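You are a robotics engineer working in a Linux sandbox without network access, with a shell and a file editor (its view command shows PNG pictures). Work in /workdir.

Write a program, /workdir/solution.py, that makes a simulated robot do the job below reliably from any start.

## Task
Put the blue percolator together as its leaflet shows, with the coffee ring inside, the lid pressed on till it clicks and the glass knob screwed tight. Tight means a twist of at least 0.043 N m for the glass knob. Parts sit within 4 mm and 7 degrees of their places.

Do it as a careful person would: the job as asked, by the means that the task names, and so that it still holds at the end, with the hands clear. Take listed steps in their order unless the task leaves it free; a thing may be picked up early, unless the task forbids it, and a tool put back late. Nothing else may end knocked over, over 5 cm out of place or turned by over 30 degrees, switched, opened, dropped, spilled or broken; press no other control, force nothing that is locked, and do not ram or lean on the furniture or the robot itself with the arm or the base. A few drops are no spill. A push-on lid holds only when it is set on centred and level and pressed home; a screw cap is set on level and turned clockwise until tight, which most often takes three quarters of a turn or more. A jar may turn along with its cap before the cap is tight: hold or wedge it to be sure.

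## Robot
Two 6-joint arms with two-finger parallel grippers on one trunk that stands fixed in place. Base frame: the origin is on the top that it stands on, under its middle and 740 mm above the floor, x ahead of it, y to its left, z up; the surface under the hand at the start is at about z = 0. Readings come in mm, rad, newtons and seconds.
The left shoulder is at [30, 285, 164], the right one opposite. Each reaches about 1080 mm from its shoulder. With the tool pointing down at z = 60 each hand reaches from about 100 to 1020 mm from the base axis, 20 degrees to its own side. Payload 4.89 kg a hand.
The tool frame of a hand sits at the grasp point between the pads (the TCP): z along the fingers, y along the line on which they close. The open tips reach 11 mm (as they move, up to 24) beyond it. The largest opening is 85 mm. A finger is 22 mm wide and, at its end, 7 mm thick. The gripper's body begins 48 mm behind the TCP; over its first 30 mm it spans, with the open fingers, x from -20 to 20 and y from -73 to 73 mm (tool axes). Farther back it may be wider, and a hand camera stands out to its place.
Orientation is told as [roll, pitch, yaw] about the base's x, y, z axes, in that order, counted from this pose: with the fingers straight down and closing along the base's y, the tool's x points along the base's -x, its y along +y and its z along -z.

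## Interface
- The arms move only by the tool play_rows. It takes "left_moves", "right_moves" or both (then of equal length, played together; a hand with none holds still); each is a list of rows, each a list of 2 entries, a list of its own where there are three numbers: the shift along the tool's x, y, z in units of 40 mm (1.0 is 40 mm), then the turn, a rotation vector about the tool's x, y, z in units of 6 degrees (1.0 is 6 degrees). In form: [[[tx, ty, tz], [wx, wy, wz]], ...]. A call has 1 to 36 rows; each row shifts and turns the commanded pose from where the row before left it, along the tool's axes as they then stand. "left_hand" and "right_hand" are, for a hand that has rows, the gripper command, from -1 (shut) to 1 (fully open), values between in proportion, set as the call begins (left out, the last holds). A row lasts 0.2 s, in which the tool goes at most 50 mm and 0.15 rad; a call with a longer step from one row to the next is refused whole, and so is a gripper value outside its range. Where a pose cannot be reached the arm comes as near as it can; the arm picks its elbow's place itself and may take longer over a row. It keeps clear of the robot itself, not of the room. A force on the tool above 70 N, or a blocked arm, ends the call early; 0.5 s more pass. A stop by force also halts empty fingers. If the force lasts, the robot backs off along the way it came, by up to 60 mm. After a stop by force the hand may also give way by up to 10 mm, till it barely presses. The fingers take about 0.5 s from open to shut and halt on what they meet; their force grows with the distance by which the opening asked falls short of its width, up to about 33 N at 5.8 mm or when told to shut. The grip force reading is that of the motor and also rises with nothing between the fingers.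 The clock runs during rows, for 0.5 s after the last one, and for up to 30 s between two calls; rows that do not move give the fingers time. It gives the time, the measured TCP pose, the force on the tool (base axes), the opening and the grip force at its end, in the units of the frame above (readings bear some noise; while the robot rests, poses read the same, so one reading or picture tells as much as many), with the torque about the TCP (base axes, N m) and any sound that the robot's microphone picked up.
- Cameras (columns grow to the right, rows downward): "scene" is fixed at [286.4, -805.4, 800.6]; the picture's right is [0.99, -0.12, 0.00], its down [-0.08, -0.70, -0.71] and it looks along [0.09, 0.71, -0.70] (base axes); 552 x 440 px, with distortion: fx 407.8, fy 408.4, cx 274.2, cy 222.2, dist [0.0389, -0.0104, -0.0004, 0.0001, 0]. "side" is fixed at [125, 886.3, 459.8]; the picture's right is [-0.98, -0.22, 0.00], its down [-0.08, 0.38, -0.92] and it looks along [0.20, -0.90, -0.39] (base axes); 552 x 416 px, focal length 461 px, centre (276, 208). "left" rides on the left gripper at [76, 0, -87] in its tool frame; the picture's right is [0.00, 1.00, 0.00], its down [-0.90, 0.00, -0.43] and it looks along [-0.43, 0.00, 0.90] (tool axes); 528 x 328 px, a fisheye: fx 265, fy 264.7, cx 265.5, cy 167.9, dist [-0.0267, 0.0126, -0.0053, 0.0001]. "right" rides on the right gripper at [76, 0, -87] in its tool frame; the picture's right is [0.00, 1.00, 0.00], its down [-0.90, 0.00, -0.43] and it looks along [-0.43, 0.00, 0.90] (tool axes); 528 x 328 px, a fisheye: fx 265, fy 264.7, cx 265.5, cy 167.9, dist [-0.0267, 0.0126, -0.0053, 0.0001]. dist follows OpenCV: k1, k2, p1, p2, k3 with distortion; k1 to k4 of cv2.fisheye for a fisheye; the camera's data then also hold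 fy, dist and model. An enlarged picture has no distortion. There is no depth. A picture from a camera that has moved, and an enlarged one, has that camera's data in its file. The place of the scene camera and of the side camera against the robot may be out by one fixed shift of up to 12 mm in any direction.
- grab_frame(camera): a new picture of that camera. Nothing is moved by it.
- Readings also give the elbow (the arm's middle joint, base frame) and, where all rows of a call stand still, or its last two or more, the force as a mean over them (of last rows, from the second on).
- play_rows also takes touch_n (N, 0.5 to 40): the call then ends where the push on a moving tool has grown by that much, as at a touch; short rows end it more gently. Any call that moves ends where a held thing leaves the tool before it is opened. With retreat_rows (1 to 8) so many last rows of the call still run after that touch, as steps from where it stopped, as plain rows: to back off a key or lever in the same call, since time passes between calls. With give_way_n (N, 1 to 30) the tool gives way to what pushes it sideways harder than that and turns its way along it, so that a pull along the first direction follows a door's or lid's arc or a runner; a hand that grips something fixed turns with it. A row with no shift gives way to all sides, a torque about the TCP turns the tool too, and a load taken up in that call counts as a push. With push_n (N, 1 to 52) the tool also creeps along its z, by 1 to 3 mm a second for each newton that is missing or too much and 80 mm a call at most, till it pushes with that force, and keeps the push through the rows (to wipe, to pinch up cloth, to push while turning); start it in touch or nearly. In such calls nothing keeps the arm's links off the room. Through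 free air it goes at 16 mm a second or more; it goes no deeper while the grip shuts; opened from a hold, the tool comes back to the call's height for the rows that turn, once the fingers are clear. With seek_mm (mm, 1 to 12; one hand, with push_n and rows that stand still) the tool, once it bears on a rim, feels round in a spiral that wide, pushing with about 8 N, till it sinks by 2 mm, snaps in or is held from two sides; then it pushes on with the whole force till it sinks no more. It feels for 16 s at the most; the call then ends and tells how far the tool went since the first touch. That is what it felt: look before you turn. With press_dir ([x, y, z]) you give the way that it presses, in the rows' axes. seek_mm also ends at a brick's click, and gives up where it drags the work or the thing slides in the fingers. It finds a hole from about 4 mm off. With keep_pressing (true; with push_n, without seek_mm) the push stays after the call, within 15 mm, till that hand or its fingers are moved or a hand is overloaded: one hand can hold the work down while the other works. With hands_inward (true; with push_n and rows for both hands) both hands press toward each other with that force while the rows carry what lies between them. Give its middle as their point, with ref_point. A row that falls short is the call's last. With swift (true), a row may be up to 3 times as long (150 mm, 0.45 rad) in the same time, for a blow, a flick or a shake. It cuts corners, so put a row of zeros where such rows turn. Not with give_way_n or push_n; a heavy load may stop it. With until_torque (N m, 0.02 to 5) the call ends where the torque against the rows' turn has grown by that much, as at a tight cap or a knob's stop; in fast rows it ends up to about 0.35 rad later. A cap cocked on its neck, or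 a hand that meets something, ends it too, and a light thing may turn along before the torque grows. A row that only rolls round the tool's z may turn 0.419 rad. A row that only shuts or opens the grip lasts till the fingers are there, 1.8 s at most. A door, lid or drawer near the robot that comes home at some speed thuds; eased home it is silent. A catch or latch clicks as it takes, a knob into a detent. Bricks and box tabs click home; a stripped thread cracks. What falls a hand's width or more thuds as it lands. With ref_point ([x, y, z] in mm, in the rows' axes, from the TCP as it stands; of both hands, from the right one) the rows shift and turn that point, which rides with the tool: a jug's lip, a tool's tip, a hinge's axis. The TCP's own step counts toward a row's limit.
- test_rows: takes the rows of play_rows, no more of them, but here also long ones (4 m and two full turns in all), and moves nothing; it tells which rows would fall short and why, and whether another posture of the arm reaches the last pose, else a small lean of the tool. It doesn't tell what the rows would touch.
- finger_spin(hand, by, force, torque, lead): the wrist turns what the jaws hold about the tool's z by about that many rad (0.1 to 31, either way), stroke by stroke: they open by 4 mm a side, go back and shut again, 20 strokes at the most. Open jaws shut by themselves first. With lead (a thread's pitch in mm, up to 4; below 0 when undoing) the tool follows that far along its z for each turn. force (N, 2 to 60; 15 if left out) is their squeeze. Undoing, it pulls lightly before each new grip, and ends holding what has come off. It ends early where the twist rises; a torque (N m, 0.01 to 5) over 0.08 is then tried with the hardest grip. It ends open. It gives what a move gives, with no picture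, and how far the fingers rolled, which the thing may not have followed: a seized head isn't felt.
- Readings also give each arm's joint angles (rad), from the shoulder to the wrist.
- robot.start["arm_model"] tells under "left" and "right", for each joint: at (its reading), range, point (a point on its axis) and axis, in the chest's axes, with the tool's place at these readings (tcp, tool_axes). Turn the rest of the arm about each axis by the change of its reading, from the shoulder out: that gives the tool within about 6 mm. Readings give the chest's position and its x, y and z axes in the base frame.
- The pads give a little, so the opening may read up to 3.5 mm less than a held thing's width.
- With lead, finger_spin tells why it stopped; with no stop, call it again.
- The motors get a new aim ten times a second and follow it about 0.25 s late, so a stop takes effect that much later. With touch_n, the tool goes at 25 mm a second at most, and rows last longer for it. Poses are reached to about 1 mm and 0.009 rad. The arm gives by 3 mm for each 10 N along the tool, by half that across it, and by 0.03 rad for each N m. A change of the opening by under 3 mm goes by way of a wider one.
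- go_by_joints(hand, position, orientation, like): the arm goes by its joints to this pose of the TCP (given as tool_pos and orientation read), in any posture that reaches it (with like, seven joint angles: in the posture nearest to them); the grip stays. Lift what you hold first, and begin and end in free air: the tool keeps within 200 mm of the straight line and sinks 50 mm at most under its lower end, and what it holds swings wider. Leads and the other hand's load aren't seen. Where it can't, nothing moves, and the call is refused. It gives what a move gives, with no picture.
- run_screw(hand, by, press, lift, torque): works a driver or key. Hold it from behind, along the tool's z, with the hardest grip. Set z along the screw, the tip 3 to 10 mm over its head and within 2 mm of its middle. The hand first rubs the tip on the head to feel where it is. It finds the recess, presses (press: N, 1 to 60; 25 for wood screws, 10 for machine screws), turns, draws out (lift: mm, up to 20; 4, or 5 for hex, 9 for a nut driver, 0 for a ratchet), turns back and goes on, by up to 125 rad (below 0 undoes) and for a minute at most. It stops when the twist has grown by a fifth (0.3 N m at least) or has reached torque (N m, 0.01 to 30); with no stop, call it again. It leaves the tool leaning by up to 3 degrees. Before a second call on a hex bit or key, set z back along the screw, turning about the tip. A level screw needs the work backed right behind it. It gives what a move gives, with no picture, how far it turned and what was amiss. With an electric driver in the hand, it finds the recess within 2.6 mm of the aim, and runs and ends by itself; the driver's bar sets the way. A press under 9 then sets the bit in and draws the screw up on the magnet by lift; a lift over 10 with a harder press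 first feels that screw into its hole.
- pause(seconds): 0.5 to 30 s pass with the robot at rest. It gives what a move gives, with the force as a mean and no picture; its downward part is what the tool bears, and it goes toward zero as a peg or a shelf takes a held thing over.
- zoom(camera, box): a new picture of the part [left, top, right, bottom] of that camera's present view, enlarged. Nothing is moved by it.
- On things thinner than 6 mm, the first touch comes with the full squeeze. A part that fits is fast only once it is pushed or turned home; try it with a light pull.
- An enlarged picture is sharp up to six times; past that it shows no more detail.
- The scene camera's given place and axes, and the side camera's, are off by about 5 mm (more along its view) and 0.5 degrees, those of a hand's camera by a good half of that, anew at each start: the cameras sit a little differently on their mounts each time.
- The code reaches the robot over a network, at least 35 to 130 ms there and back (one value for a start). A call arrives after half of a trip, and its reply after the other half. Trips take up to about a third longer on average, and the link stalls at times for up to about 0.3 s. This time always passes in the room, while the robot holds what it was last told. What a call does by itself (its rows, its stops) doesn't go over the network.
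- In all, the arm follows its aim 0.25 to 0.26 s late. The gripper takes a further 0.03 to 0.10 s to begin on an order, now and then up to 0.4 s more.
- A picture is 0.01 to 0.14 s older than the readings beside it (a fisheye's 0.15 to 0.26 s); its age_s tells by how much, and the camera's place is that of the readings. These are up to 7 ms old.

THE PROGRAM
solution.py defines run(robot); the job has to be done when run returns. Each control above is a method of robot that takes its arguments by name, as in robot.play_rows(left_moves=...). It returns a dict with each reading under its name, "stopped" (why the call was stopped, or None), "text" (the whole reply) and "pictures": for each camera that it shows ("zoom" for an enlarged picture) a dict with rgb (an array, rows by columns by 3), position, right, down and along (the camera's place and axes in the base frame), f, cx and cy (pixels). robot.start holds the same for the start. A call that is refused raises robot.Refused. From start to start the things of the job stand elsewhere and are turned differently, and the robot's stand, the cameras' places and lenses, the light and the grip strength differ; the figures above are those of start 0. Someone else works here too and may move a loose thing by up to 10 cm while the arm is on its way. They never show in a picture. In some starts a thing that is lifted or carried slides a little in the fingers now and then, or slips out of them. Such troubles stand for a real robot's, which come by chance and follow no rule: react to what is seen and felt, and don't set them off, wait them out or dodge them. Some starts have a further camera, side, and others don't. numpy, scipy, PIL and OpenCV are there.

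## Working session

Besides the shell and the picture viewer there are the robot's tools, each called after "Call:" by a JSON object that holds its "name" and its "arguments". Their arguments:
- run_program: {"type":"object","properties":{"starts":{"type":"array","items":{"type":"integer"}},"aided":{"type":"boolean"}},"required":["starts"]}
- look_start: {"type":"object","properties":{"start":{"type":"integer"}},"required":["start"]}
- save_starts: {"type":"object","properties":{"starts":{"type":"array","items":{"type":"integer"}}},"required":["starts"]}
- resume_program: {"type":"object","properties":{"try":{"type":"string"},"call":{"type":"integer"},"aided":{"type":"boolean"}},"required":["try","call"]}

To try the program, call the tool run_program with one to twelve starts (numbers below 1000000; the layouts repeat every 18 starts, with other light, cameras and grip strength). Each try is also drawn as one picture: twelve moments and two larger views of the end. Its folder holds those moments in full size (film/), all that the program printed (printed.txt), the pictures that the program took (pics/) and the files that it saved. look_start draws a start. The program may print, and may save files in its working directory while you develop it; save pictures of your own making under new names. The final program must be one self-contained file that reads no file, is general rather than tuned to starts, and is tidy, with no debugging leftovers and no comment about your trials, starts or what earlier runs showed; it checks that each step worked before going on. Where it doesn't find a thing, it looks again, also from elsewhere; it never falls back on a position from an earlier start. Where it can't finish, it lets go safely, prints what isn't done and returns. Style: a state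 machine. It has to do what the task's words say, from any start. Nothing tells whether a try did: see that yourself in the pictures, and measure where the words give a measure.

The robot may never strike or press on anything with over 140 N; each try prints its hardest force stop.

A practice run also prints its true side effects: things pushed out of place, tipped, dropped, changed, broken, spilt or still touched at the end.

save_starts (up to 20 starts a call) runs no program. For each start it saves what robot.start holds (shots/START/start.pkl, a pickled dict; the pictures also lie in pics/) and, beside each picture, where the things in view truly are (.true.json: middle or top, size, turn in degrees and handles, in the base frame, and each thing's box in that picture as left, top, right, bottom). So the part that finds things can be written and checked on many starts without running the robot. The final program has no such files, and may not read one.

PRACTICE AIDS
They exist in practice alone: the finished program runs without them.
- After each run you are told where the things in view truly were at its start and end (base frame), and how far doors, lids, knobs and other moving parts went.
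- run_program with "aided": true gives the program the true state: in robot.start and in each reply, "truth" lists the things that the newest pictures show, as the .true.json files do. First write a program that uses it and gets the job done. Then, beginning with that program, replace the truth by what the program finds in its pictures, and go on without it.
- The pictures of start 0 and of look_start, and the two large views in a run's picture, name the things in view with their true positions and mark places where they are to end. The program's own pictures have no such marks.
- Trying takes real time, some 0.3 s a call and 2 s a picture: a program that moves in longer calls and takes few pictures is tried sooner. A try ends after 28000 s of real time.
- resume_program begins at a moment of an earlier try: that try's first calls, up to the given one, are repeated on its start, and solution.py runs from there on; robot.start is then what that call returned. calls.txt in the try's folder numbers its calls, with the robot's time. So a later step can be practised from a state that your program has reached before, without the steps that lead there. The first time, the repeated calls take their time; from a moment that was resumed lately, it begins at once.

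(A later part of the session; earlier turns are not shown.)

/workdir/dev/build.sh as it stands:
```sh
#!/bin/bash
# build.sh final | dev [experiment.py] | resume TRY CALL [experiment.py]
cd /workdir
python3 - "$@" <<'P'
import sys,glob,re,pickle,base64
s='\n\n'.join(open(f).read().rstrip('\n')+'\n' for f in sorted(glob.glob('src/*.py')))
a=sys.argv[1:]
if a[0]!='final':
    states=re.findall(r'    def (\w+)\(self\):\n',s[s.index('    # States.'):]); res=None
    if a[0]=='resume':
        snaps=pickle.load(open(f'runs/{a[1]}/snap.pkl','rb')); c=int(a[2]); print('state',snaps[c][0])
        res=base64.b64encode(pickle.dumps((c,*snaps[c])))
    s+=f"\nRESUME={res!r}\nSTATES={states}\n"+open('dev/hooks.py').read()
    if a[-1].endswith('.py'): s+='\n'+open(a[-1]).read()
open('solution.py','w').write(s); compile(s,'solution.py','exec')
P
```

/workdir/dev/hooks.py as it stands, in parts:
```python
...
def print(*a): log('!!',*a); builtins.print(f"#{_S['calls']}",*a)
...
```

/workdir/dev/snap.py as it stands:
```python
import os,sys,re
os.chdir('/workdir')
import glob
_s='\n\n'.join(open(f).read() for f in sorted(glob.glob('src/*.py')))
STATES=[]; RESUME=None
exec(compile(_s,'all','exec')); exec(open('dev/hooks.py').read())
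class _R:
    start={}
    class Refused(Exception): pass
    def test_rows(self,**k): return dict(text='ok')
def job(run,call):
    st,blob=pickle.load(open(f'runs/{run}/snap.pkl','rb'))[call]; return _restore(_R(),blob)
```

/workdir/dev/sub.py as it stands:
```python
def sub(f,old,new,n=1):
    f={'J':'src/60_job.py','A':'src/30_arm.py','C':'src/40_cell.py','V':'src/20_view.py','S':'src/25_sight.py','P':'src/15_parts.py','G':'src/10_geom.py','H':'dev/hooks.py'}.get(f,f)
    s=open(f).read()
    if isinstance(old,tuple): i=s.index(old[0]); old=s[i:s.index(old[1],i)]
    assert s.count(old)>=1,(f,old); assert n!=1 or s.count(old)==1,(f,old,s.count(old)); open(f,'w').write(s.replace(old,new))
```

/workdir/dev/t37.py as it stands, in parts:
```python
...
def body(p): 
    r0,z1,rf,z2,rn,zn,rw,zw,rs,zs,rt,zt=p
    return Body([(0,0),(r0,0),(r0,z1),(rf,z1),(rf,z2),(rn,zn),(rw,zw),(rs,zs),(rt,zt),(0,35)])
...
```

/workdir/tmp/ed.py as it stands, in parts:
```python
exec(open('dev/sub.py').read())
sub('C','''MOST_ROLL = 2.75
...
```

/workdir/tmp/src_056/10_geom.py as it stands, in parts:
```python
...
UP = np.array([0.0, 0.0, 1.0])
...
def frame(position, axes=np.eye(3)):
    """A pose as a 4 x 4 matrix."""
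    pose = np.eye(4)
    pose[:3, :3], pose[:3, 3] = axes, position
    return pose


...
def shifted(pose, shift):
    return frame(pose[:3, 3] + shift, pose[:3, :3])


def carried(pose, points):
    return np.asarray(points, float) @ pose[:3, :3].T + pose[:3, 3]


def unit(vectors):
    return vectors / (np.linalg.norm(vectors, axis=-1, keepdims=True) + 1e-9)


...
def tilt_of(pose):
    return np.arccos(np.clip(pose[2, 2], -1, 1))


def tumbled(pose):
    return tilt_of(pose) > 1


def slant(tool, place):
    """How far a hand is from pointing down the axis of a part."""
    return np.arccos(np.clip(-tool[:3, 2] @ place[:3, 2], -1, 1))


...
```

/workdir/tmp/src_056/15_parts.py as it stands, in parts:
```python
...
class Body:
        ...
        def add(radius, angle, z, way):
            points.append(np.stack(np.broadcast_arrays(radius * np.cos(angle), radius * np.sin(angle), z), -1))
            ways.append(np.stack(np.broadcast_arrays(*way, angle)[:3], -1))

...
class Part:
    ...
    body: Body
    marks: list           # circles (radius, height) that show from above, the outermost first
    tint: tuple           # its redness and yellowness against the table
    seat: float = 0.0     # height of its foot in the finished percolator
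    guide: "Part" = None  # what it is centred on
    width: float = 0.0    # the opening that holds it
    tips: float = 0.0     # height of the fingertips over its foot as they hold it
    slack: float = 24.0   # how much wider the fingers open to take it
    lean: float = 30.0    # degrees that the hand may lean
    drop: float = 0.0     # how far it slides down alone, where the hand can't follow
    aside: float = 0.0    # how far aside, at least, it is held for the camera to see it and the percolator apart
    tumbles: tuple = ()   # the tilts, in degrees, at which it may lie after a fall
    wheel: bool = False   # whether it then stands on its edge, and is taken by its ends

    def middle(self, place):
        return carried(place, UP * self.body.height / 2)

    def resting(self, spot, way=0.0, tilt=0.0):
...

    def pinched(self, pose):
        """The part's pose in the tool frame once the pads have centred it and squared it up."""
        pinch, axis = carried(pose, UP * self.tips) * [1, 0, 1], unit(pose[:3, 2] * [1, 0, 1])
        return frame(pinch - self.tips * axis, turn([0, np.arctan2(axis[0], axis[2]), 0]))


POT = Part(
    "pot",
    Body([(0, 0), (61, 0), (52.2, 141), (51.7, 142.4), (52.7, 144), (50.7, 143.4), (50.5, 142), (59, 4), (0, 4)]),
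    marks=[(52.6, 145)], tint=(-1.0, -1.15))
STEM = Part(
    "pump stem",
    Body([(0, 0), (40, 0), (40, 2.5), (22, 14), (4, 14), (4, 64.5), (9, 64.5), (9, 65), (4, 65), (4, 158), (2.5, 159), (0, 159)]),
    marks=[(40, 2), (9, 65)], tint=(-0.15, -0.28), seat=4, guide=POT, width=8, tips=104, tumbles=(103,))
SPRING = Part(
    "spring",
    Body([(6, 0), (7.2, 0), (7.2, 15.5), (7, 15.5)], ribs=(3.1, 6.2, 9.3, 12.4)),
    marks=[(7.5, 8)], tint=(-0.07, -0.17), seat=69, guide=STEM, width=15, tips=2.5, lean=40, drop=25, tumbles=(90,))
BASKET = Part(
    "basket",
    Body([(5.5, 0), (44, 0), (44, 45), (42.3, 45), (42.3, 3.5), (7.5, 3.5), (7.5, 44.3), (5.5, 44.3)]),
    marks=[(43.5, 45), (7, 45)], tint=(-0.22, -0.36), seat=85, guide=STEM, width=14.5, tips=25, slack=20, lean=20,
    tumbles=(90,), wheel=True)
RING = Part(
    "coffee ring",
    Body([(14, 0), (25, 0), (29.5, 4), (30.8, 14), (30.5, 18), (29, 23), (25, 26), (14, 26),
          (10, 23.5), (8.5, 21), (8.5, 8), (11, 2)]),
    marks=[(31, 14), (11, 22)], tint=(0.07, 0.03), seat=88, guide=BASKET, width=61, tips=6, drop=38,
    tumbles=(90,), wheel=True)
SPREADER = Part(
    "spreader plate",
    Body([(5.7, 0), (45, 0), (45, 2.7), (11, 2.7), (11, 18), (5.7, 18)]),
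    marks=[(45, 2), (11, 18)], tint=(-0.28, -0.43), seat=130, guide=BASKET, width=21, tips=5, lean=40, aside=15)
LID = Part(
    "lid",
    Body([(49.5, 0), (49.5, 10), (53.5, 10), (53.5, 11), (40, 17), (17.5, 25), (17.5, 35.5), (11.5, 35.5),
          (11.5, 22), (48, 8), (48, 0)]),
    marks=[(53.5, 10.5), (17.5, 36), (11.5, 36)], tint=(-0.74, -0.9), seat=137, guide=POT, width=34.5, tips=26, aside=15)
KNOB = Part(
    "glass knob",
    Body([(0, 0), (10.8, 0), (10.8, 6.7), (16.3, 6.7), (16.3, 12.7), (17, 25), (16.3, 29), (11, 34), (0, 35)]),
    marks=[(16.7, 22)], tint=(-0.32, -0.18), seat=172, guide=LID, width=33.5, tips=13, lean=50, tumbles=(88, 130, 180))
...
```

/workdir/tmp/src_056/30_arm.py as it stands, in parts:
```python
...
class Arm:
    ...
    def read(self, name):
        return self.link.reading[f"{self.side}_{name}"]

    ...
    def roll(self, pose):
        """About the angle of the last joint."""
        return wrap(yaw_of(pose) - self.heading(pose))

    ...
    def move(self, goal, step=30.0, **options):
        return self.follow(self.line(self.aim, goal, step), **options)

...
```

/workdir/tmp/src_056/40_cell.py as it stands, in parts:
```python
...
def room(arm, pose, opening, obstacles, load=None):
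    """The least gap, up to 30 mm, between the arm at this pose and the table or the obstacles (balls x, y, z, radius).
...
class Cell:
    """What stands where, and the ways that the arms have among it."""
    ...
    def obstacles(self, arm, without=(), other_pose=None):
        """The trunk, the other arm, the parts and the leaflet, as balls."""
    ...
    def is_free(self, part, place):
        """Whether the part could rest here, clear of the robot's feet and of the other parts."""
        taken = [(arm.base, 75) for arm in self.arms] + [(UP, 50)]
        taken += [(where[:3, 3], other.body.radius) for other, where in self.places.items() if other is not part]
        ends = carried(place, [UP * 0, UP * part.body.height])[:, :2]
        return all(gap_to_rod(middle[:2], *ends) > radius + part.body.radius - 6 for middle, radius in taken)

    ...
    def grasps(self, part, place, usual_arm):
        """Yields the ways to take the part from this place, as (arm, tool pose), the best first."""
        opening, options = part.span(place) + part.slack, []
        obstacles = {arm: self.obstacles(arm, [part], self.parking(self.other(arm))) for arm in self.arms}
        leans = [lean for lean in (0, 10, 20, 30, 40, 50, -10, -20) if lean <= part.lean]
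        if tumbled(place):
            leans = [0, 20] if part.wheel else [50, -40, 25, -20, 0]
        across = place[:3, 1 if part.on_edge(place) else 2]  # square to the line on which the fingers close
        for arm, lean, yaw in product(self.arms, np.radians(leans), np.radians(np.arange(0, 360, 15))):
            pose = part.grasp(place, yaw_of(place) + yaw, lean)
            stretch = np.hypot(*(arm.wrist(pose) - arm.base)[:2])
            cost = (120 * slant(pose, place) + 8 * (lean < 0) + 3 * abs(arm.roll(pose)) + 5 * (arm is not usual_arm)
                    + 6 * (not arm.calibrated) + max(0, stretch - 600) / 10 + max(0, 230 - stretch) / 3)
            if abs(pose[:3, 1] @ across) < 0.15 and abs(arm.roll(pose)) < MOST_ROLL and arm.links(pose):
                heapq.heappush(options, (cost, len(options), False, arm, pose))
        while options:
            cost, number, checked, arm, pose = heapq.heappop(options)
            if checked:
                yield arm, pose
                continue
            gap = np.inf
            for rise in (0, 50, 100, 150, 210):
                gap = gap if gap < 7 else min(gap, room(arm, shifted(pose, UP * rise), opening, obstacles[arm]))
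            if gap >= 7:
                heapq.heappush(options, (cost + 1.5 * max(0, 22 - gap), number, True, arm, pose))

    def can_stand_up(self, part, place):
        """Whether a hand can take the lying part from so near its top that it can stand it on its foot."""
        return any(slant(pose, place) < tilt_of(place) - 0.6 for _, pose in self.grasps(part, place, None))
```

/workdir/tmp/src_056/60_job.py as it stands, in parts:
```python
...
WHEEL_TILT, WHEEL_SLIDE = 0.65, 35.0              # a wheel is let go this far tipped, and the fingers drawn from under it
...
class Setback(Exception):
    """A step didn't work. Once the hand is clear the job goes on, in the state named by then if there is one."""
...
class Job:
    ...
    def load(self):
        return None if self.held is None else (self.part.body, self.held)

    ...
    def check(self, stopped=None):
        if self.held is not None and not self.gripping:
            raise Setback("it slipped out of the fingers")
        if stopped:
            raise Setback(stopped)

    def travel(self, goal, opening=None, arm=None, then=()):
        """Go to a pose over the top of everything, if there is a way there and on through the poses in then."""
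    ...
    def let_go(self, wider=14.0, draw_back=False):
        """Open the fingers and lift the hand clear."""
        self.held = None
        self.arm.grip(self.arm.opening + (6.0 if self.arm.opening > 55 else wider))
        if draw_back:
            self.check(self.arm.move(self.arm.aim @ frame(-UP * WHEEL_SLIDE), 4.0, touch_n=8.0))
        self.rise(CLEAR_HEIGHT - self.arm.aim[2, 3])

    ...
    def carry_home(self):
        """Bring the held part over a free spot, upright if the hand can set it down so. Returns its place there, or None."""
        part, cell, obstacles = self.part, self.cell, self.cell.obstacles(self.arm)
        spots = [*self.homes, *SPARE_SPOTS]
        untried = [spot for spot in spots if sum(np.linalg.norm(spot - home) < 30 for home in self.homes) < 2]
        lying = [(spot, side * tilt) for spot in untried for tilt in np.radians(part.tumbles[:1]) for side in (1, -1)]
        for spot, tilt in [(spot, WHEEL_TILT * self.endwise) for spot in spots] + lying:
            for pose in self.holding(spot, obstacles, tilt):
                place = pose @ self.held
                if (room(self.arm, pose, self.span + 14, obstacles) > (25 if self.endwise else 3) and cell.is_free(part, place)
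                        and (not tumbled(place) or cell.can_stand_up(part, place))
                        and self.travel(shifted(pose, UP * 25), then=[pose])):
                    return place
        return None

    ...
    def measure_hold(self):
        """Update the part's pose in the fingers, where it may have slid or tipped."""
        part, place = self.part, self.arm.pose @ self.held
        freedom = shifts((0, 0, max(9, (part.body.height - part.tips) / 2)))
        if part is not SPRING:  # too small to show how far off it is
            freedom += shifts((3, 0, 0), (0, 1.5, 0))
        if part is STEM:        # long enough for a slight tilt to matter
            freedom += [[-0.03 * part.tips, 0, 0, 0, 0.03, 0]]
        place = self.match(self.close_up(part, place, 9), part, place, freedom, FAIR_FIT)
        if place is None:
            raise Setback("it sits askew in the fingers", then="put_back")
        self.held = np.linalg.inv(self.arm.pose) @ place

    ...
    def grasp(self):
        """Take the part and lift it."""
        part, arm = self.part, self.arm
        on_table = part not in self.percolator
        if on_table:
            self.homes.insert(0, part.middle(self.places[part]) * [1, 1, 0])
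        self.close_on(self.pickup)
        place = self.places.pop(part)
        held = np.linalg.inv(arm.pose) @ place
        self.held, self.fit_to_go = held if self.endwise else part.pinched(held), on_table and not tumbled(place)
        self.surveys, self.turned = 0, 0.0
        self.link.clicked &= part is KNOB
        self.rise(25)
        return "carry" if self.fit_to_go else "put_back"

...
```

View /workdir/tmp/m.png

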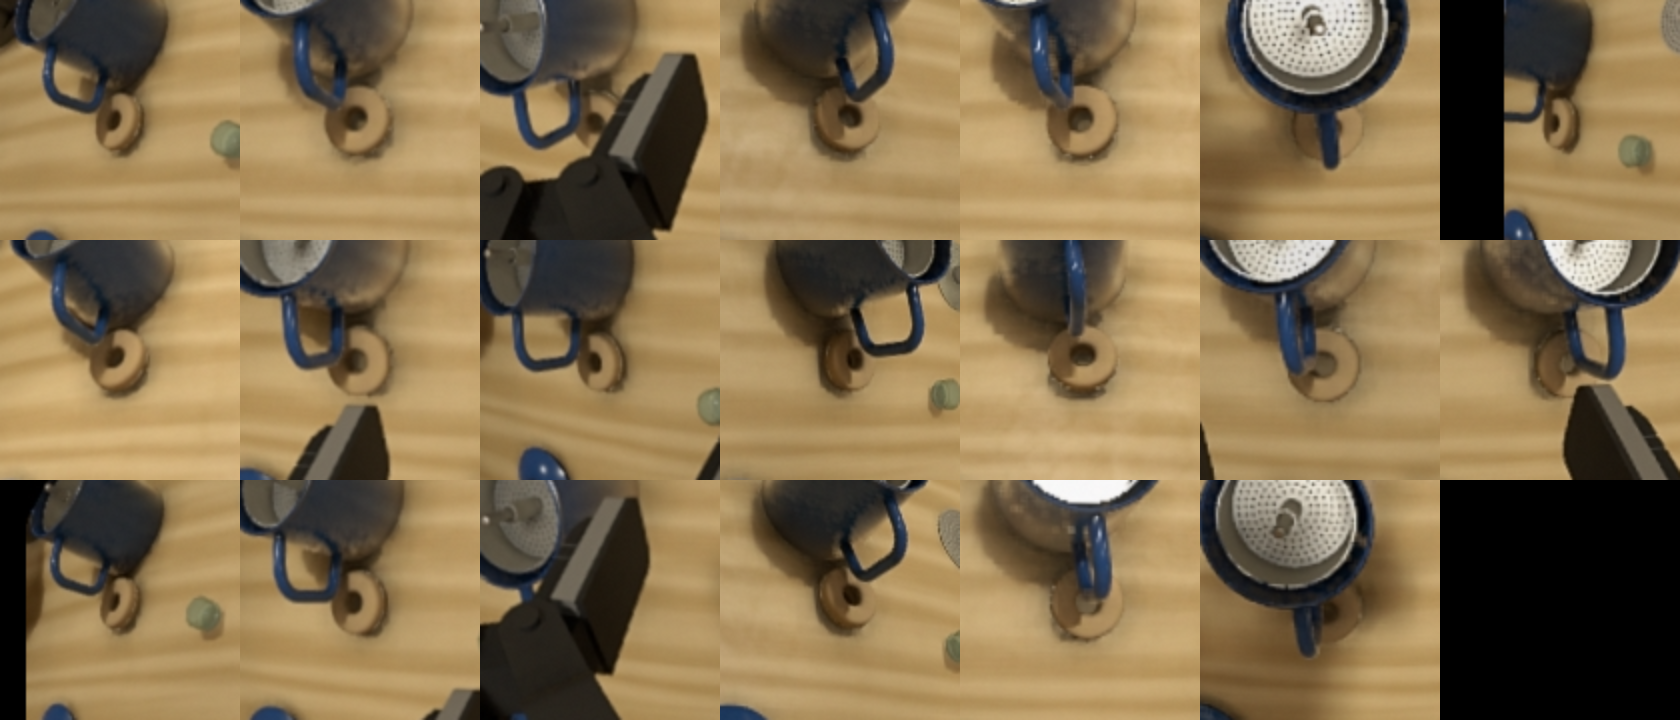

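```bash
cd /workdir && cat dev/sub.py && python - <<'E'
exec(open('dev/sub.py').read())
sub('P','''    lean: float = 30.0    # degrees that the hand may lean
''','''    lean: float = 30.0    # degrees that the hand may lean to put it in
''')
sub('P','''    def pinched(self, pose):''','''    def too_steep(self, tool, place):
        """Whether a hand that takes the standing part so leans too far to put it in."""
        return not tumbled(place) and slant(tool, place) > np.radians(self.lean + 8)

    def way_out(self, tool, place):
        """The level shift by which such a hand draws the part from under whatever it had to reach beneath."""
        return -55.0 * self.too_steep(tool, place) * unit(tool[:3, 2] * [1, 1, 0])

    def pinched(self, pose):''')
sub('C','''        leans = [lean for lean in (0, 10, 20, 30, 40, 50, -10, -20) if lean <= part.lean]
''','''        walled_in = part is BASKET or place[2, 3] > 2
        leans = [lean for lean in (0, 10, 20, 30, 40, 50, 60, -10, -20) if lean <= part.lean or not walled_in]
''')
sub('C','''            gap = np.inf
            for rise in (0, 50, 100, 150, 210):
                gap = gap if gap < 7 else min(gap, room(arm, shifted(pose, UP * rise), opening, obstacles[arm]))
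''','''            gap = np.inf
            for out, rise in product(np.unique([UP * 0, part.way_out(pose, place)], axis=0), (0, 50, 100, 150, 210)):
                gap = gap if gap < 7 else min(gap, room(arm, shifted(pose, out + UP * rise), opening, obstacles[arm]))
''')
sub('C','''    def can_stand_up(self, part, place):
        """Whether a hand can take the lying part from so near its top that it can stand it on its foot."""
        return any(slant(pose, place) < tilt_of(place) - 0.6 for _, pose in self.grasps(part, place, None))''',
'''    def is_handy(self, part, place):
        """Whether a hand can take the part from here so as to put it in or, if it lies, to stand it on its foot."""
        return any(slant(pose, place) < tilt_of(place) - 0.6 if tumbled(place) else not part.too_steep(pose, place)
                   for _, pose in self.grasps(part, place, None))''')
sub('J','''        lying = [(spot, side * tilt) for spot in untried for tilt in np.radians(part.tumbles[:1]) for side in (1, -1)]
        for spot, tilt in [(spot, WHEEL_TILT * self.endwise) for spot in spots] + lying:
''','''        standing = ((spot, WHEEL_TILT * self.endwise) for spot in spots if cell.is_handy(part, frame(spot)))
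        lying = [(spot, side * tilt) for spot in untried for tilt in np.radians(part.tumbles[:1]) for side in (1, -1)]
        for spot, tilt in chain(standing, lying):
''')
sub('J','cell.can_stand_up(part, place)','cell.is_handy(part, place)')
sub('J','''        if part is STEM:        # long enough for a slight tilt to matter
            freedom += [[-0.03 * part.tips, 0, 0, 0, 0.03, 0]]
''','''        if not part.drop:       # the others are guided down by the rod
            freedom += [[-0.12 * (part.tips + 8), 0, 0, 0, 0.12, 0]]
''')
sub('J','''        held = np.linalg.inv(arm.pose) @ place
        self.held, self.fit_to_go = held if self.endwise else part.pinched(held), on_table and not tumbled(place)
        self.surveys, self.turned = 0, 0.0
        self.link.clicked &= part is KNOB
        self.rise(25)
''','''        held, steep = np.linalg.inv(arm.pose) @ place, on_table and part.too_steep(self.pickup, place)
        self.held, self.fit_to_go = held if self.endwise else part.pinched(held), on_table and not (tumbled(place) or steep)
        self.surveys, self.turned = 0, 0.0
        self.link.clicked &= part is KNOB
        if steep:
            self.check(arm.move(shifted(arm.aim, part.way_out(self.pickup, place) + UP * 2), 5.0, touch_n=8.0))
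        self.rise(25)
''')
E
cat > dev/t76.py <<'E'
exec(open('dev/snap.py').read())
from multiprocessing import Pool
run=sys.argv[1]; name=sys.argv[2]
S=pickle.load(open(f'runs/{run}/snap.pkl','rb'))
for c in S:
    j=job(run,c)
    if S[c][0]=='carry' and j.part.name==name: break
part=j.part; pot=j.places[POT]
def f(a):
    r,ang=a
    place=frame(carried(pot,[r*np.cos(ang),r*np.sin(ang),0]))
    if not j.cell.is_free(part,place): return ' .'
    g=next(j.cell.grasps(part,place,j.arm),None)
    return ' X' if g is None else '%2d'%round(np.degrees(np.arcsin(g[1][2,0]))/10)
angs=np.radians(np.arange(-180,180,15))
print(run,name,pot[:2,3].round())
with Pool(2) as p:
    for r in 62+part.body.radius+np.array([0,15,35,60]): print(int(r),' '.join(p.map(f,[(r,a) for a in angs])))
E
time OMP_NUM_THREADS=1 python dev/t76.py 057_start132 'coffee ring'
```

```text
def sub(f,old,new,n=1):
    f={'J':'src/60_job.py','A':'src/30_arm.py','C':'src/40_cell.py','V':'src/20_view.py','S':'src/25_sight.py','P':'src/15_parts.py','G':'src/10_geom.py','H':'dev/hooks.py'}.get(f,f)
    s=open(f).read()
    if isinstance(old,tuple): i=s.index(old[0]); old=s[i:s.index(old[1],i)]
    assert s.count(old)>=1,(f,old); assert n!=1 or s.count(old)==1,(f,old,s.count(old)); open(f,'w').write(s.replace(old,new))
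#0 057_start132 coffee ring [ 187. -133.]
#0 92  X  X -2 -2  X  X  X -2 -2 -2  4  4  5  4  5 -2 -2 -2 -2 -2  X  X  X  X
#0 107 -2 -1 -1 -1  X  X  3 -1 -1  0 -1  4  4  3 -1 -1 -1 -1 -1 -1  X  X  X -1
#0 127  1  0  0  1 -1  4  1  1  0  0  0 -2  4 -1  0  0  0  0  0  0  1  X  0  0
#0 152  1  0  0  0 -2  2  2  1  0  0  0  0  1  0  0  0  0  0  0  0  2  X  0  0
real	1m37.230s
user	2m57.031s
sys	0m0.223s
```

```bash
cd /workdir && python - <<'E'
exec(open('dev/sub.py').read())
sub('C','''            cost = (120 * slant(pose, place) + 8 * (lean < 0) + 3 * abs(arm.roll(pose)) + 5 * (arm is not usual_arm)
                    + 6 * (not arm.calibrated) + max(0, stretch - 600) / 10 + max(0, 230 - stretch) / 3)
''','''            cost = (120 * slant(pose, place) + 8 * (lean < 0) + 40 * part.too_steep(pose, place)
                    + 5 * (arm is not usual_arm) + 6 * (not arm.calibrated)
                    + 3 * abs(arm.roll(pose)) + max(0, stretch - 600) / 10 + max(0, 230 - stretch) / 3)
''')
sub('J','''UP * 2), 5.0, touch_n=8.0))
        self.rise(25)
''','''UP * 2), 5.0, touch_n=8.0))
            raise Setback("it could only be taken from the side", then="put_back")
        self.rise(25)
''')
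E
cat dev/e_drop.py
```

```text
_todo=[p for p in (SPRING,KNOB,SPREADER,RING,STEM,BASKET,LID) for _ in range(3 if p in (SPRING,KNOB,SPREADER) else 1)]
def before(j,state):
    if state=='survey' and _S.get('began'): _todo[:]=[p for p in _todo if p is not j.part]; return 'choose'
    if state=='choose':
        _S['began']=1; j.setbacks=[]
        if not _todo: return 'end'
        LEAFLET_ORDER[:]=[POT,_todo[0]]
    if state=='carry':
        arm,part=j.arm,j.part; _todo.pop(0); rng=np.random.default_rng(int(j.link.reading['t']*10))
        ob=j.cell.obstacles(arm); path=None
        for pose in j.holding(frame([*j.places[POT][:2,3],140]),ob):
            path=j.cell.route(arm,j.peek(pose[:3,:3]),arm.opening,j.load)
            if path and arm.reaches(path): break
        k=min(len(path)-3,int(rng.integers(6,12)))
        arm.follow(path[:k]); w=arm.opening; p0=(arm.pose@j.held)[:3,3]
        st=arm.follow(path[k:],opening=w+rng.uniform(0.6,1.2)); p1=(arm.pose@j.held)[:3,3]; heard=j.link.reading.get('heard')
        j.held=None; arm.grip(85); arm.follow([],rest=10)
        j.travel(frame([p0[0]*.5+150,p0[1]*.7,420],hand_axes(0,.4)),85); arm.picture(); t=_T[_NAMES[part.name]]
        print(part.name,'from',p0.round(),'to',p1.round(),bool(st),heard,'->',t['centre'],'tilt',t['tilt'],'' if _NAMES[part.name] in _S['fresh'] else 'STALE')
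        if t['tilt']<3 and t['foot_top_z'][0]<2: j.places[part]=frame([*t['centre'][:2],0])
        else: _todo[:]=[p for p in _todo if p is not part]
        return 'choose'
```

```bash
cd /workdir && cat > dev/e_under.py <<'E'
_X=dict(done=set(),plan=None); _grasps=Cell.grasps
def _g(cell,part,place,usual):
    for arm,pose in _grasps(cell,part,place,usual):
        if _X['plan'] is None or (arm is _X['plan'][0] and abs(pose[2,0]-_X['plan'][1][2,0])<0.02): yield arm,pose
Cell.grasps=_g
def before(j,state):
    part=j.part
    if state=='choose' and POT in j.places and 'rng' not in _X:
        _X['rng']=np.random.default_rng(int(abs(j.places[POT][:2,3]).sum())); _X['parts']=[RING,[SPRING,SPREADER,LID,KNOB][_X['rng'].integers(4)]]
    if state=='choose' and part in _X.get('parts',()) and part not in _X['done'] and part in j.places:
        _X['done'].add(part); rng=_X['rng']
        for _ in range(6):
            r=64+part.body.radius+rng.uniform(0,15); a=np.radians(rng.uniform(-25,25))
            if part is KNOB: a=np.radians(rng.choice([-1,1])*rng.uniform(24,50))
            place=frame(carried(j.places[POT],[r*np.cos(a),r*np.sin(a),0]))
            if not j.cell.is_free(part,place): continue
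            for arm,pose in islice(_grasps(j.cell,part,place,j.arm),6):
                _X['plan']=(arm,pose,place)
                if next(j.cell.grasps(part,j.places[part],j.arm),None): print('plan',part.name,round(r),round(np.degrees(a)),arm.side,round(np.degrees(np.arcsin(pose[2,0])))); return
                _X['plan']=None
    if state=='look_elsewhere' and _X['plan']: _X['plan']=None; print('no plan'); return 'choose'
    if state in('carry','put_back') and _X['plan']:
        arm,pose,place=_X['plan']; _X['plan']=None; out=part.way_out(pose,place)
        if not j.travel(shifted(pose,out+UP*20),then=[pose]): print('no way'); return
        arm.move(shifted(pose,out+UP*1.5),4.0,touch_n=6.0); arm.move(shifted(pose,UP*1.5),4.0,touch_n=6.0); j.let_go()
        j.setbacks=[]; print('placed',part.name); return 'choose'
E
dev/build.sh dev dev/e_under.py
```

```text
(no output)
```

Call:
{"name": "run_program", "arguments": {"starts": [124,125,126,127,128,129,130,131,132,133,134,135], "aided": true}}

```text
start 124: the program ran to its end; ended at 572 s after 331 calls; force stops 0; side effects: none; picture: runs/058_start124/film.png
truly, at the start (base frame, mm): enamel percolator pot middle [168.0, 20.0, 73.0], turned 179.0 degrees; pump stem middle [432.0, -15.0, 80.0], turned 17.0 degrees; basket spring middle [256.0, 343.0, 8.0], turned -116.0 degrees; coffee basket middle [468.0, 266.0, 23.0], turned 71.0 degrees; coffee filter ring middle [321.0, -29.0, 13.0], turned -17.0 degrees; spreader plate middle [261.0, -447.0, 9.0], turned 101.0 degrees; percolator lid middle [404.0, -210.0, 18.0], turned -96.0 degrees; glass knob middle [196.0, -214.0, 18.0], turned 165.0 degrees; percolator leaflet middle [599.0, -25.0, 133.0], turned -90.0 degrees
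truly, at the end (base frame, mm): enamel percolator pot middle [165.0, 19.0, 73.0], turned 175.0 degrees; pump stem middle [179.0, 18.0, 84.0], turned -2.0 degrees; coffee basket middle [178.0, 18.0, 107.0], turned 21.0 degrees; coffee filter ring middle [179.0, 17.0, 101.0], turned 0.0 degrees; spreader plate middle [178.0, 18.0, 139.0], turned -161.0 degrees; percolator lid middle [179.0, 18.0, 155.0], turned -50.0 degrees; glass knob middle [179.0, 18.0, 184.0], turned 174.0 degrees; short log middle [258.0, -850.0, 10.0], turned -91.0 degrees; short log middle [202.0, -850.0, 10.0], turned -89.0 degrees; long log middle [258.0, -1000.0, 10.0], turned -91.0 degrees; short log middle [146.0, -850.0, 10.0], turned -92.0 degrees
sounds snap calls 331 pics 66 real 1060

start 125: the program ran to its end; ended at 814 s after 482 calls; force stops 0; side effects: none; picture: runs/058_start125/film.png
truly, at the start (base frame, mm): enamel percolator pot middle [281.0, 29.0, 73.0], turned 84.0 degrees; pump stem middle [122.0, 61.0, 80.0], turned -63.0 degrees; basket spring middle [248.0, 207.0, 8.0], turned -19.0 degrees; coffee basket middle [229.0, 365.0, 23.0], turned -71.0 degrees; coffee filter ring middle [342.0, 186.0, 13.0], turned 88.0 degrees; spreader plate middle [159.0, -265.0, 9.0], turned 65.0 degrees; percolator lid middle [326.0, -240.0, 18.0], turned 67.0 degrees; glass knob middle [157.0, -58.0, 18.0], turned -152.0 degrees; percolator leaflet middle [579.0, 88.0, 133.0], turned -92.0 degrees
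truly, at the end (base frame, mm): enamel percolator pot middle [281.0, 27.0, 73.0], turned 86.0 degrees; pump stem middle [280.0, 13.0, 84.0], turned -46.0 degrees; coffee basket middle [281.0, 12.0, 107.0], turned -128.0 degrees; coffee filter ring middle [281.0, 12.0, 101.0], turned -11.0 degrees; spreader plate middle [280.0, 13.0, 139.0], turned -10.0 degrees; percolator lid middle [280.0, 13.0, 155.0], turned 109.0 degrees; glass knob middle [280.0, 13.0, 184.0], turned -153.0 degrees; percolator leaflet middle [579.0, 88.0, 133.0], turned -92.0 degrees; burner cap middle [390.0, 810.0, 8.0], turned -90.0 degrees; red knob middle [305.0, 810.0, 14.0], turned -40.0 degrees; small grate middle [390.0, 940.0, 21.0], turned -88.0 degrees; red knob middle [220.0, 810.0, 14.0], turned -155.0 degrees; small grate middle [220.0, 940.0, 21.0], turned -92.0 degrees
#131 plan coffee ring 98 -8 left 40
#143 coffee ring, grasp: it could only be taken from the side
#150 placed coffee ring
#187 coffee ring, grasp: it could only be taken from the side
#221 plan spreader plate 117 -19 left -20
#245 placed spreader plate
#294 spreader plate, insert: it stopped 35 mm from its seat
#304 spreader plate, insert: it stopped 35 mm from its seat
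#330 spreader plate, insert: it stopped 31 mm from its seat
sounds snap calls 482 pics 95 real 1387

start 126: the program ran to its end; ended at 753 s after 423 calls; force stops 0; side effects: none; picture: runs/058_start126/film.png
truly, at the start (base frame, mm): enamel percolator pot middle [411.0, -202.0, 73.0], turned -178.0 degrees; pump stem middle [212.0, 64.0, 80.0], turned 154.0 degrees; basket spring middle [320.0, 429.0, 8.0], turned 142.0 degrees; coffee basket middle [353.0, -59.0, 23.0], turned -22.0 degrees; coffee filter ring middle [403.0, 212.0, 13.0], turned -110.0 degrees; spreader plate middle [216.0, -85.0, 9.0], turned 114.0 degrees; percolator lid middle [353.0, -435.0, 18.0], turned -64.0 degrees; glass knob middle [117.0, -252.0, 18.0], turned -83.0 degrees; percolator leaflet middle [633.0, 45.0, 133.0], turned -92.0 degrees
truly, at the end (base frame, mm): enamel percolator pot middle [404.0, -200.0, 73.0], turned 179.0 degrees; pump stem middle [417.0, -199.0, 84.0], turned -166.0 degrees; basket spring middle [417.0, -198.0, 77.0], turned 119.0 degrees; coffee basket middle [418.0, -200.0, 107.0], turned 19.0 degrees; coffee filter ring middle [420.0, -201.0, 101.0], turned -109.0 degrees; spreader plate middle [417.0, -199.0, 139.0], turned 89.0 degrees; percolator lid middle [417.0, -200.0, 155.0], turned -28.0 degrees; glass knob middle [417.0, -200.0, 184.0], turned -103.0 degrees; short log middle [308.0, -850.0, 10.0], turned -91.0 degrees; percolator leaflet middle [633.0, 45.0, 133.0], turned -92.0 degrees; short log middle [252.0, -850.0, 10.0], turned -89.0 degrees; short log middle [196.0, -850.0, 10.0], turned -92.0 degrees; long log middle [308.0, -1000.0, 10.0], turned -91.0 degrees; long log middle [252.0, -1000.0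, 10.0], turned -89.0 degrees; short log middle [140.0, -850.0, 10.0], turned -88.0 degrees
#85 spring, approach: it isn't where it was
#153 plan coffee ring 104 -6 left 40
#166 coffee ring, grasp: it could only be taken from the side
#167 no way
#198 plan spreader plate 121 -17 left -20
#219 placed spreader plate
sounds snap calls 423 pics 81 real 1364

start 127: the program ran to its end; ended at 739 s after 410 calls; force stops 0; side effects: none; picture: runs/058_start127/film.png
truly, at the start (base frame, mm): enamel percolator pot middle [376.0, 129.0, 73.0], turned 113.0 degrees; pump stem middle [250.0, 395.0, 80.0], turned -64.0 degrees; basket spring middle [188.0, 131.0, 8.0], turned 122.0 degrees; coffee basket middle [493.0, 464.0, 23.0], turned 51.0 degrees; coffee filter ring middle [147.0, 244.0, 13.0], turned 51.0 degrees; spreader plate middle [143.0, -244.0, 9.0], turned -98.0 degrees; percolator lid middle [414.0, -300.0, 18.0], turned -23.0 degrees; glass knob middle [325.0, -66.0, 18.0], turned 165.0 degrees; percolator leaflet middle [640.0, 120.0, 133.0], turned -93.0 degrees
truly, at the end (base frame, mm): enamel percolator pot middle [375.0, 128.0, 73.0], turned 109.0 degrees; pump stem middle [381.0, 114.0, 84.0], turned -120.0 degrees; coffee basket middle [380.0, 114.0, 107.0], turned 4.0 degrees; coffee filter ring middle [379.0, 113.0, 101.0], turned 47.0 degrees; spreader plate middle [380.0, 114.0, 139.0], turned -56.0 degrees; percolator lid middle [380.0, 114.0, 155.0], turned 21.0 degrees; glass knob middle [380.0, 114.0, 184.0], turned 177.0 degrees; percolator leaflet middle [640.0, 120.0, 133.0], turned -93.0 degrees; red knob middle [355.0, 860.0, 14.0], turned -40.0 degrees; red knob middle [270.0, 860.0, 14.0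], turned -155.0 degrees; burner cap middle [440.0, 860.0, 8.0], turned -90.0 degrees; small grate middle [440.0, 990.0, 21.0], turned -88.0 degrees; small grate middle [270.0, 990.0, 21.0], turned -92.0 degrees
#140 plan coffee ring 96 5 left 60
#154 coffee ring, grasp: it could only be taken from the side
#161 placed coffee ring
#191 coffee ring, approach: it isn't where it was
#207 coffee ring, grasp: it could only be taken from the side
sounds snap calls 410 pics 77 real 1241

start 128: the program ran to its end; ended at 752 s after 446 calls; force stops 0; side effects: none; picture: runs/058_start128/film.png
truly, at the start (base frame, mm): enamel percolator pot middle [271.0, -50.0, 73.0], turned 162.0 degrees; pump stem middle [247.0, 361.0, 80.0], turned -48.0 degrees; basket spring middle [201.0, 181.0, 8.0], turned -125.0 degrees; coffee basket middle [387.0, 326.0, 23.0], turned 77.0 degrees; coffee filter ring middle [382.0, 151.0, 13.0], turned 12.0 degrees; spreader plate middle [228.0, -311.0, 9.0], turned 111.0 degrees; percolator lid middle [323.0, -491.0, 18.0], turned 167.0 degrees; glass knob middle [431.0, -86.0, 18.0], turned -20.0 degrees; percolator leaflet middle [630.0, 30.0, 133.0], turned -94.0 degrees
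truly, at the end (base frame, mm): enamel percolator pot middle [272.0, -53.0, 73.0], turned 159.0 degrees; pump stem middle [284.0, -59.0, 84.0], turned -126.0 degrees; basket spring middle [284.0, -60.0, 77.0], turned -133.0 degrees; coffee basket middle [284.0, -60.0, 107.0], turned -8.0 degrees; coffee filter ring middle [286.0, -59.0, 101.0], turned 43.0 degrees; spreader plate middle [284.0, -59.0, 139.0], turned 154.0 degrees; percolator lid middle [284.0, -58.0, 155.0], turned -102.0 degrees; glass knob middle [284.0, -58.0, 184.0], turned -5.0 degrees; small grate middle [440.0, 890.0, 21.0], turned -88.0 degrees; small grate middle [270.0, 890.0, 21.0], turned -92.0 degrees; red knob middle [355.0, 760.0, 14.0], turned -40.0 degrees; red knob middle [270.0, 760.0, 14.0], turned -155.0 degrees; burner cap middle [440.0, 760.0, 8.0], turned -90.0 degrees; percolator leaflet middle [630.0, 30.0, 133.0], turned -94.0 degrees
#112 basket, approach: it isn't where it was
#153 plan coffee ring 105 24 left -20
#177 placed coffee ring
#217 coffee ring, carry: it slipped out of the fingers
sounds snap calls 446 pics 86 real 1267

start 129: the program ran to its end; ended at 796 s after 493 calls; force stops 0; side effects: none; picture: runs/058_start129/film.png
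truly, at the start (base frame, mm): enamel percolator pot middle [257.0, -40.0, 73.0], turned -88.0 degrees; pump stem middle [474.0, 356.0, 80.0], turned -22.0 degrees; basket spring middle [244.0, 89.0, 8.0], turned -62.0 degrees; coffee basket middle [422.0, 170.0, 23.0], turned -31.0 degrees; coffee filter ring middle [72.0, 216.0, 13.0], turned 100.0 degrees; spreader plate middle [410.0, -277.0, 9.0], turned -107.0 degrees; percolator lid middle [194.0, -249.0, 18.0], turned -90.0 degrees; glass knob middle [360.0, -134.0, 18.0], turned -79.0 degrees; percolator leaflet middle [640.0, -18.0, 133.0], turned -89.0 degrees
truly, at the end (base frame, mm): enamel percolator pot middle [256.0, -41.0, 73.0], turned -95.0 degrees; pump stem middle [258.0, -27.0, 84.0], turned -88.0 degrees; coffee basket middle [259.0, -27.0, 107.0], turned -74.0 degrees; coffee filter ring middle [261.0, -27.0, 101.0], turned 2.0 degrees; spreader plate middle [258.0, -27.0, 139.0], turned -72.0 degrees; percolator lid middle [257.0, -27.0, 155.0], turned -62.0 degrees; glass knob middle [257.0, -27.0, 184.0], turned -7.0 degrees; small grate middle [440.0, 890.0, 21.0], turned -88.0 degrees; small grate middle [270.0, 890.0, 21.0], turned -92.0 degrees; red knob middle [355.0, 760.0, 14.0], turned -40.0 degrees; burner cap middle [440.0, 760.0, 8.0], turned -90.0 degrees; red knob middle [270.0, 760.0, 14.0], turned -155.0 degrees; percolator leaflet middle [640.0, -18.0, 133.0], turned -89.0 degrees
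#148 plan coffee ring 105 -19 left 30
#173 placed coffee ring
#299 lid, grasp: it slipped out of the fingers
#355 plan glass knob 92 37 right -20
#376 placed glass knob
sounds snap calls 493 pics 89 real 1337

start 130: the program ran to its end; ended at 760 s after 447 calls; force stops 0; side effects: none; picture: runs/058_start130/film.png
truly, at the start (base frame, mm): enamel percolator pot middle [169.0, -66.0, 73.0], turned -13.0 degrees; pump stem middle [224.0, 128.0, 80.0], turned -48.0 degrees; basket spring middle [394.0, 253.0, 8.0], turned -121.0 degrees; coffee basket middle [252.0, 303.0, 23.0], turned 28.0 degrees; coffee filter ring middle [343.0, 79.0, 13.0], turned -128.0 degrees; spreader plate middle [199.0, -273.0, 9.0], turned -6.0 degrees; percolator lid middle [336.0, -298.0, 18.0], turned -79.0 degrees; glass knob middle [320.0, -107.0, 18.0], turned 57.0 degrees; percolator leaflet middle [599.0, -25.0, 133.0], turned -90.0 degrees
truly, at the end (base frame, mm): enamel percolator pot middle [167.0, -64.0, 73.0], turned -19.0 degrees; pump stem middle [154.0, -60.0, 84.0], turned -87.0 degrees; coffee basket middle [153.0, -59.0, 107.0], turned -56.0 degrees; coffee filter ring middle [152.0, -58.0, 101.0], turned -85.0 degrees; spreader plate middle [153.0, -59.0, 139.0], turned -11.0 degrees; percolator lid middle [154.0, -59.0, 155.0], turned -21.0 degrees; glass knob middle [154.0, -59.0, 184.0], turned 84.0 degrees; small grate middle [390.0, 890.0, 21.0], turned -88.0 degrees; burner cap middle [390.0, 760.0, 8.0], turned -90.0 degrees; red knob middle [305.0, 760.0, 14.0], turned -40.0 degrees; small grate middle [220.0, 890.0, 21.0], turned -92.0 degrees; red knob middle [220.0, 760.0, 14.0], turned -155.0 degrees
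#130 plan coffee ring 105 11 right 50
#166 coffee ring, grasp: it could only be taken from the side
#173 placed coffee ring
#223 plan spreader plate 122 20 right 20
#242 placed spreader plate
#291 spreader plate, align: it sits askew in the fingers
sounds snap calls 447 pics 85 real 1280

start 131: the program ran to its end; ended at 733 s after 447 calls; force stops 0; side effects: none; picture: runs/058_start131/film.png
truly, at the start (base frame, mm): enamel percolator pot middle [300.0, -12.0, 73.0], turned -94.0 degrees; pump stem middle [131.0, 80.0, 80.0], turned 89.0 degrees; basket spring middle [159.0, -14.0, 8.0], turned 40.0 degrees; coffee basket middle [422.0, 218.0, 23.0], turned -43.0 degrees; coffee filter ring middle [231.0, 250.0, 13.0], turned -44.0 degrees; spreader plate middle [435.0, 0.0, 9.0], turned 97.0 degrees; percolator lid middle [340.0, -202.0, 18.0], turned 114.0 degrees; glass knob middle [158.0, -145.0, 18.0], turned -158.0 degrees; percolator leaflet middle [599.0, 25.0, 133.0], turned -90.0 degrees
truly, at the end (base frame, mm): enamel percolator pot middle [305.0, -8.0, 73.0], turned -94.0 degrees; pump stem middle [305.0, 6.0, 84.0], turned 103.0 degrees; basket spring middle [305.0, 5.0, 77.0], turned 61.0 degrees; coffee basket middle [305.0, 6.0, 107.0], turned -68.0 degrees; coffee filter ring middle [305.0, 5.0, 101.0], turned -165.0 degrees; spreader plate middle [305.0, 6.0, 139.0], turned 80.0 degrees; percolator lid middle [307.0, 5.0, 155.0], turned 128.0 degrees; glass knob middle [307.0, 5.0, 184.0], turned 5.0 degrees; percolator leaflet middle [599.0, 25.0, 133.0], turned -90.0 degrees; red knob middle [305.0, 810.0, 14.0], turned -40.0 degrees; burner cap middle [390.0, 810.0, 8.0], turned -90.0 degrees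; small grate middle [390.0, 940.0, 21.0], turned -88.0 degrees; red knob middle [220.0, 810.0, 14.0], turned -155.0 degrees; small grate middle [220.0, 940.0, 21.0], turned -92.0 degrees
#144 plan coffee ring 107 -17 left 30
#163 placed coffee ring
#282 plan glass knob 81 42 right -20
#322 placed glass knob
sounds snap calls 447 pics 81 real 1230

start 132: the program ran to its end; ended at 711 s after 403 calls; force stops 0; side effects: none; picture: runs/058_start132/film.png
truly, at the start (base frame, mm): enamel percolator pot middle [200.0, -130.0, 73.0], turned 6.0 degrees; pump stem middle [323.0, 170.0, 80.0], turned -87.0 degrees; basket spring middle [195.0, 199.0, 8.0], turned 25.0 degrees; coffee basket middle [450.0, 130.0, 23.0], turned -162.0 degrees; coffee filter ring middle [356.0, 279.0, 13.0], turned -170.0 degrees; spreader plate middle [179.0, 98.0, 9.0], turned 65.0 degrees; percolator lid middle [455.0, -248.0, 18.0], turned -53.0 degrees; glass knob middle [325.0, 38.0, 18.0], turned -65.0 degrees; percolator leaflet middle [649.0, 75.0, 133.0], turned -90.0 degrees
truly, at the end (base frame, mm): enamel percolator pot middle [200.0, -131.0, 73.0], turned 2.0 degrees; pump stem middle [185.0, -132.0, 84.0], turned -137.0 degrees; coffee basket middle [184.0, -132.0, 107.0], turned -148.0 degrees; coffee filter ring middle [186.0, -132.0, 101.0], turned -112.0 degrees; spreader plate middle [185.0, -132.0, 139.0], turned 48.0 degrees; percolator lid middle [186.0, -131.0, 155.0], turned -28.0 degrees; glass knob middle [186.0, -131.0, 184.0], turned -75.0 degrees; red knob middle [355.0, 860.0, 14.0], turned -40.0 degrees; burner cap middle [440.0, 860.0, 8.0], turned -90.0 degrees; red knob middle [270.0, 860.0, 14.0], turned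 -155.0 degrees; small grate middle [440.0, 990.0, 21.0], turned -88.0 degrees; small grate middle [270.0, 990.0, 21.0], turned -92.0 degrees
#132 basket, approach: it isn't where it was
#167 plan coffee ring 106 5 left 40
#180 coffee ring, grasp: it could only be taken from the side
#187 placed coffee ring
#223 coffee ring, grasp: it could only be taken from the side
sounds snap calls 403 pics 81 real 1192

start 133: the program ran to its end; ended at 606 s after 341 calls; force stops 0; side effects: none; picture: runs/058_start133/film.png
truly, at the start (base frame, mm): enamel percolator pot middle [306.0, -114.0, 73.0], turned -9.0 degrees; pump stem middle [104.0, 106.0, 80.0], turned -99.0 degrees; basket spring middle [312.0, 0.0, 8.0], turned 58.0 degrees; coffee basket middle [93.0, 248.0, 23.0], turned -105.0 degrees; coffee filter ring middle [279.0, 83.0, 13.0], turned 138.0 degrees; spreader plate middle [-22.0, -243.0, 9.0], turned -54.0 degrees; percolator lid middle [218.0, -448.0, 18.0], turned -63.0 degrees; glass knob middle [200.0, -289.0, 18.0], turned -99.0 degrees; percolator leaflet middle [534.0, -101.0, 133.0], turned -87.0 degrees
truly, at the end (base frame, mm): enamel percolator pot middle [308.0, -115.0, 73.0], turned -6.0 degrees; pump stem middle [294.0, -114.0, 84.0], turned -76.0 degrees; basket spring middle [294.0, -114.0, 77.0], turned 55.0 degrees; coffee basket middle [294.0, -115.0, 107.0], turned -152.0 degrees; coffee filter ring middle [296.0, -114.0, 101.0], turned 132.0 degrees; spreader plate middle [294.0, -115.0, 139.0], turned -22.0 degrees; percolator lid middle [294.0, -114.0, 155.0], turned 14.0 degrees; glass knob middle [294.0, -114.0, 184.0], turned -69.0 degrees; percolator leaflet middle [534.0, -101.0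, 133.0], turned -87.0 degrees; small grate middle [340.0, 890.0, 21.0], turned -88.0 degrees; burner cap middle [340.0, 760.0, 8.0], turned -90.0 degrees; red knob middle [255.0, 760.0, 14.0], turned -40.0 degrees; small grate middle [170.0, 890.0, 21.0], turned -92.0 degrees; red knob middle [170.0, 760.0, 14.0], turned -155.0 degrees
sounds snap calls 341 pics 66 real 1208

start 134: the program ran to its end; ended at 392 s after 216 calls; force stops 0; side effects: none; picture: runs/058_start134/film.png
truly, at the start (base frame, mm): enamel percolator pot middle [262.0, 26.0, 73.0], turned -85.0 degrees; pump stem middle [95.0, 177.0, 80.0], turned 66.0 degrees; basket spring middle [424.0, 221.0, 8.0], turned -157.0 degrees; coffee basket middle [410.0, 123.0, 23.0], turned 90.0 degrees; coffee filter ring middle [266.0, 299.0, 13.0], turned 114.0 degrees; spreader plate middle [263.0, -298.0, 9.0], turned 114.0 degrees; percolator lid middle [425.0, -341.0, 18.0], turned -51.0 degrees; glass knob middle [335.0, -475.0, 18.0], turned -164.0 degrees; percolator leaflet middle [648.0, -11.0, 133.0], turned -90.0 degrees
truly, at the end (base frame, mm): enamel percolator pot middle [262.0, 26.0, 73.0], turned -85.0 degrees; pump stem middle [260.0, 40.0, 84.0], turned 66.0 degrees; basket spring middle [266.0, -44.0, 8.0], turned 39.0 degrees; coffee basket middle [410.0, 123.0, 23.0], turned 90.0 degrees; coffee filter ring middle [266.0, 299.0, 13.0], turned 114.0 degrees; spreader plate middle [263.0, -298.0, 9.0], turned 114.0 degrees; percolator lid middle [425.0, -341.0, 18.0], turned -51.0 degrees; glass knob middle [335.0, -475.0, 18.0], turned -164.0 degrees; short log middle [308.0, -850.0, 10.0], turned -91.0 degrees; percolator leaflet middle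 [648.0, -11.0, 133.0], turned -90.0 degrees; short log middle [252.0, -850.0, 10.0], turned -89.0 degrees; short log middle [196.0, -850.0, 10.0], turned -92.0 degrees; long log middle [308.0, -1000.0, 10.0], turned -91.0 degrees; long log middle [252.0, -1000.0, 10.0], turned -89.0 degrees; short log middle [140.0, -850.0, 10.0], turned -88.0 degrees
#74 plan spring 84 -1 left 60
#91 spring, grasp: it could only be taken from the side
#98 placed spring
#206 spring, find: it has tumbled
#213 Not done: spring, basket, coffee ring, spreader plate, lid, glass knob. The spring: it isn't to be found where a hand can take it.
sounds  calls 216 pics 54 real 640

start 135: the program ran to its end; ended at 716 s after 412 calls; force stops 0; side effects: none; picture: runs/058_start135/film.png
truly, at the start (base frame, mm): enamel percolator pot middle [252.0, -135.0, 73.0], turned 170.0 degrees; pump stem middle [269.0, 63.0, 80.0], turned 34.0 degrees; basket spring middle [188.0, 276.0, 8.0], turned 97.0 degrees; coffee basket middle [420.0, 53.0, 23.0], turned -90.0 degrees; coffee filter ring middle [346.0, 221.0, 13.0], turned -165.0 degrees; spreader plate middle [32.0, -169.0, 9.0], turned 68.0 degrees; percolator lid middle [331.0, -297.0, 18.0], turned -166.0 degrees; glass knob middle [194.0, -428.0, 18.0], turned 7.0 degrees; percolator leaflet middle [584.0, -97.0, 133.0], turned -92.0 degrees
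truly, at the end (base frame, mm): enamel percolator pot middle [254.0, -138.0, 73.0], turned 170.0 degrees; pump stem middle [268.0, -141.0, 84.0], turned 19.0 degrees; basket spring middle [267.0, -142.0, 77.0], turned 100.0 degrees; coffee basket middle [268.0, -142.0, 107.0], turned -127.0 degrees; coffee filter ring middle [268.0, -142.0, 101.0], turned -121.0 degrees; spreader plate middle [267.0, -142.0, 139.0], turned 96.0 degrees; percolator lid middle [267.0, -140.0, 155.0], turned -137.0 degrees; glass knob middle [267.0, -140.0, 184.0], turned 95.0 degrees; percolator leaflet middle [584.0, -97.0, 133.0], turned -92.0 degrees; short log middle [258.0, -900.0, 10.0], turned -91.0 degrees; short log middle [202.0, -900.0, 10.0], turned -89.0 degrees
#130 plan coffee ring 102 24 left -20
#148 placed coffee ring
#282 plan glass knob 83 -47 right 40
#300 placed glass knob
sounds snap calls 412 pics 81 real 1234
```

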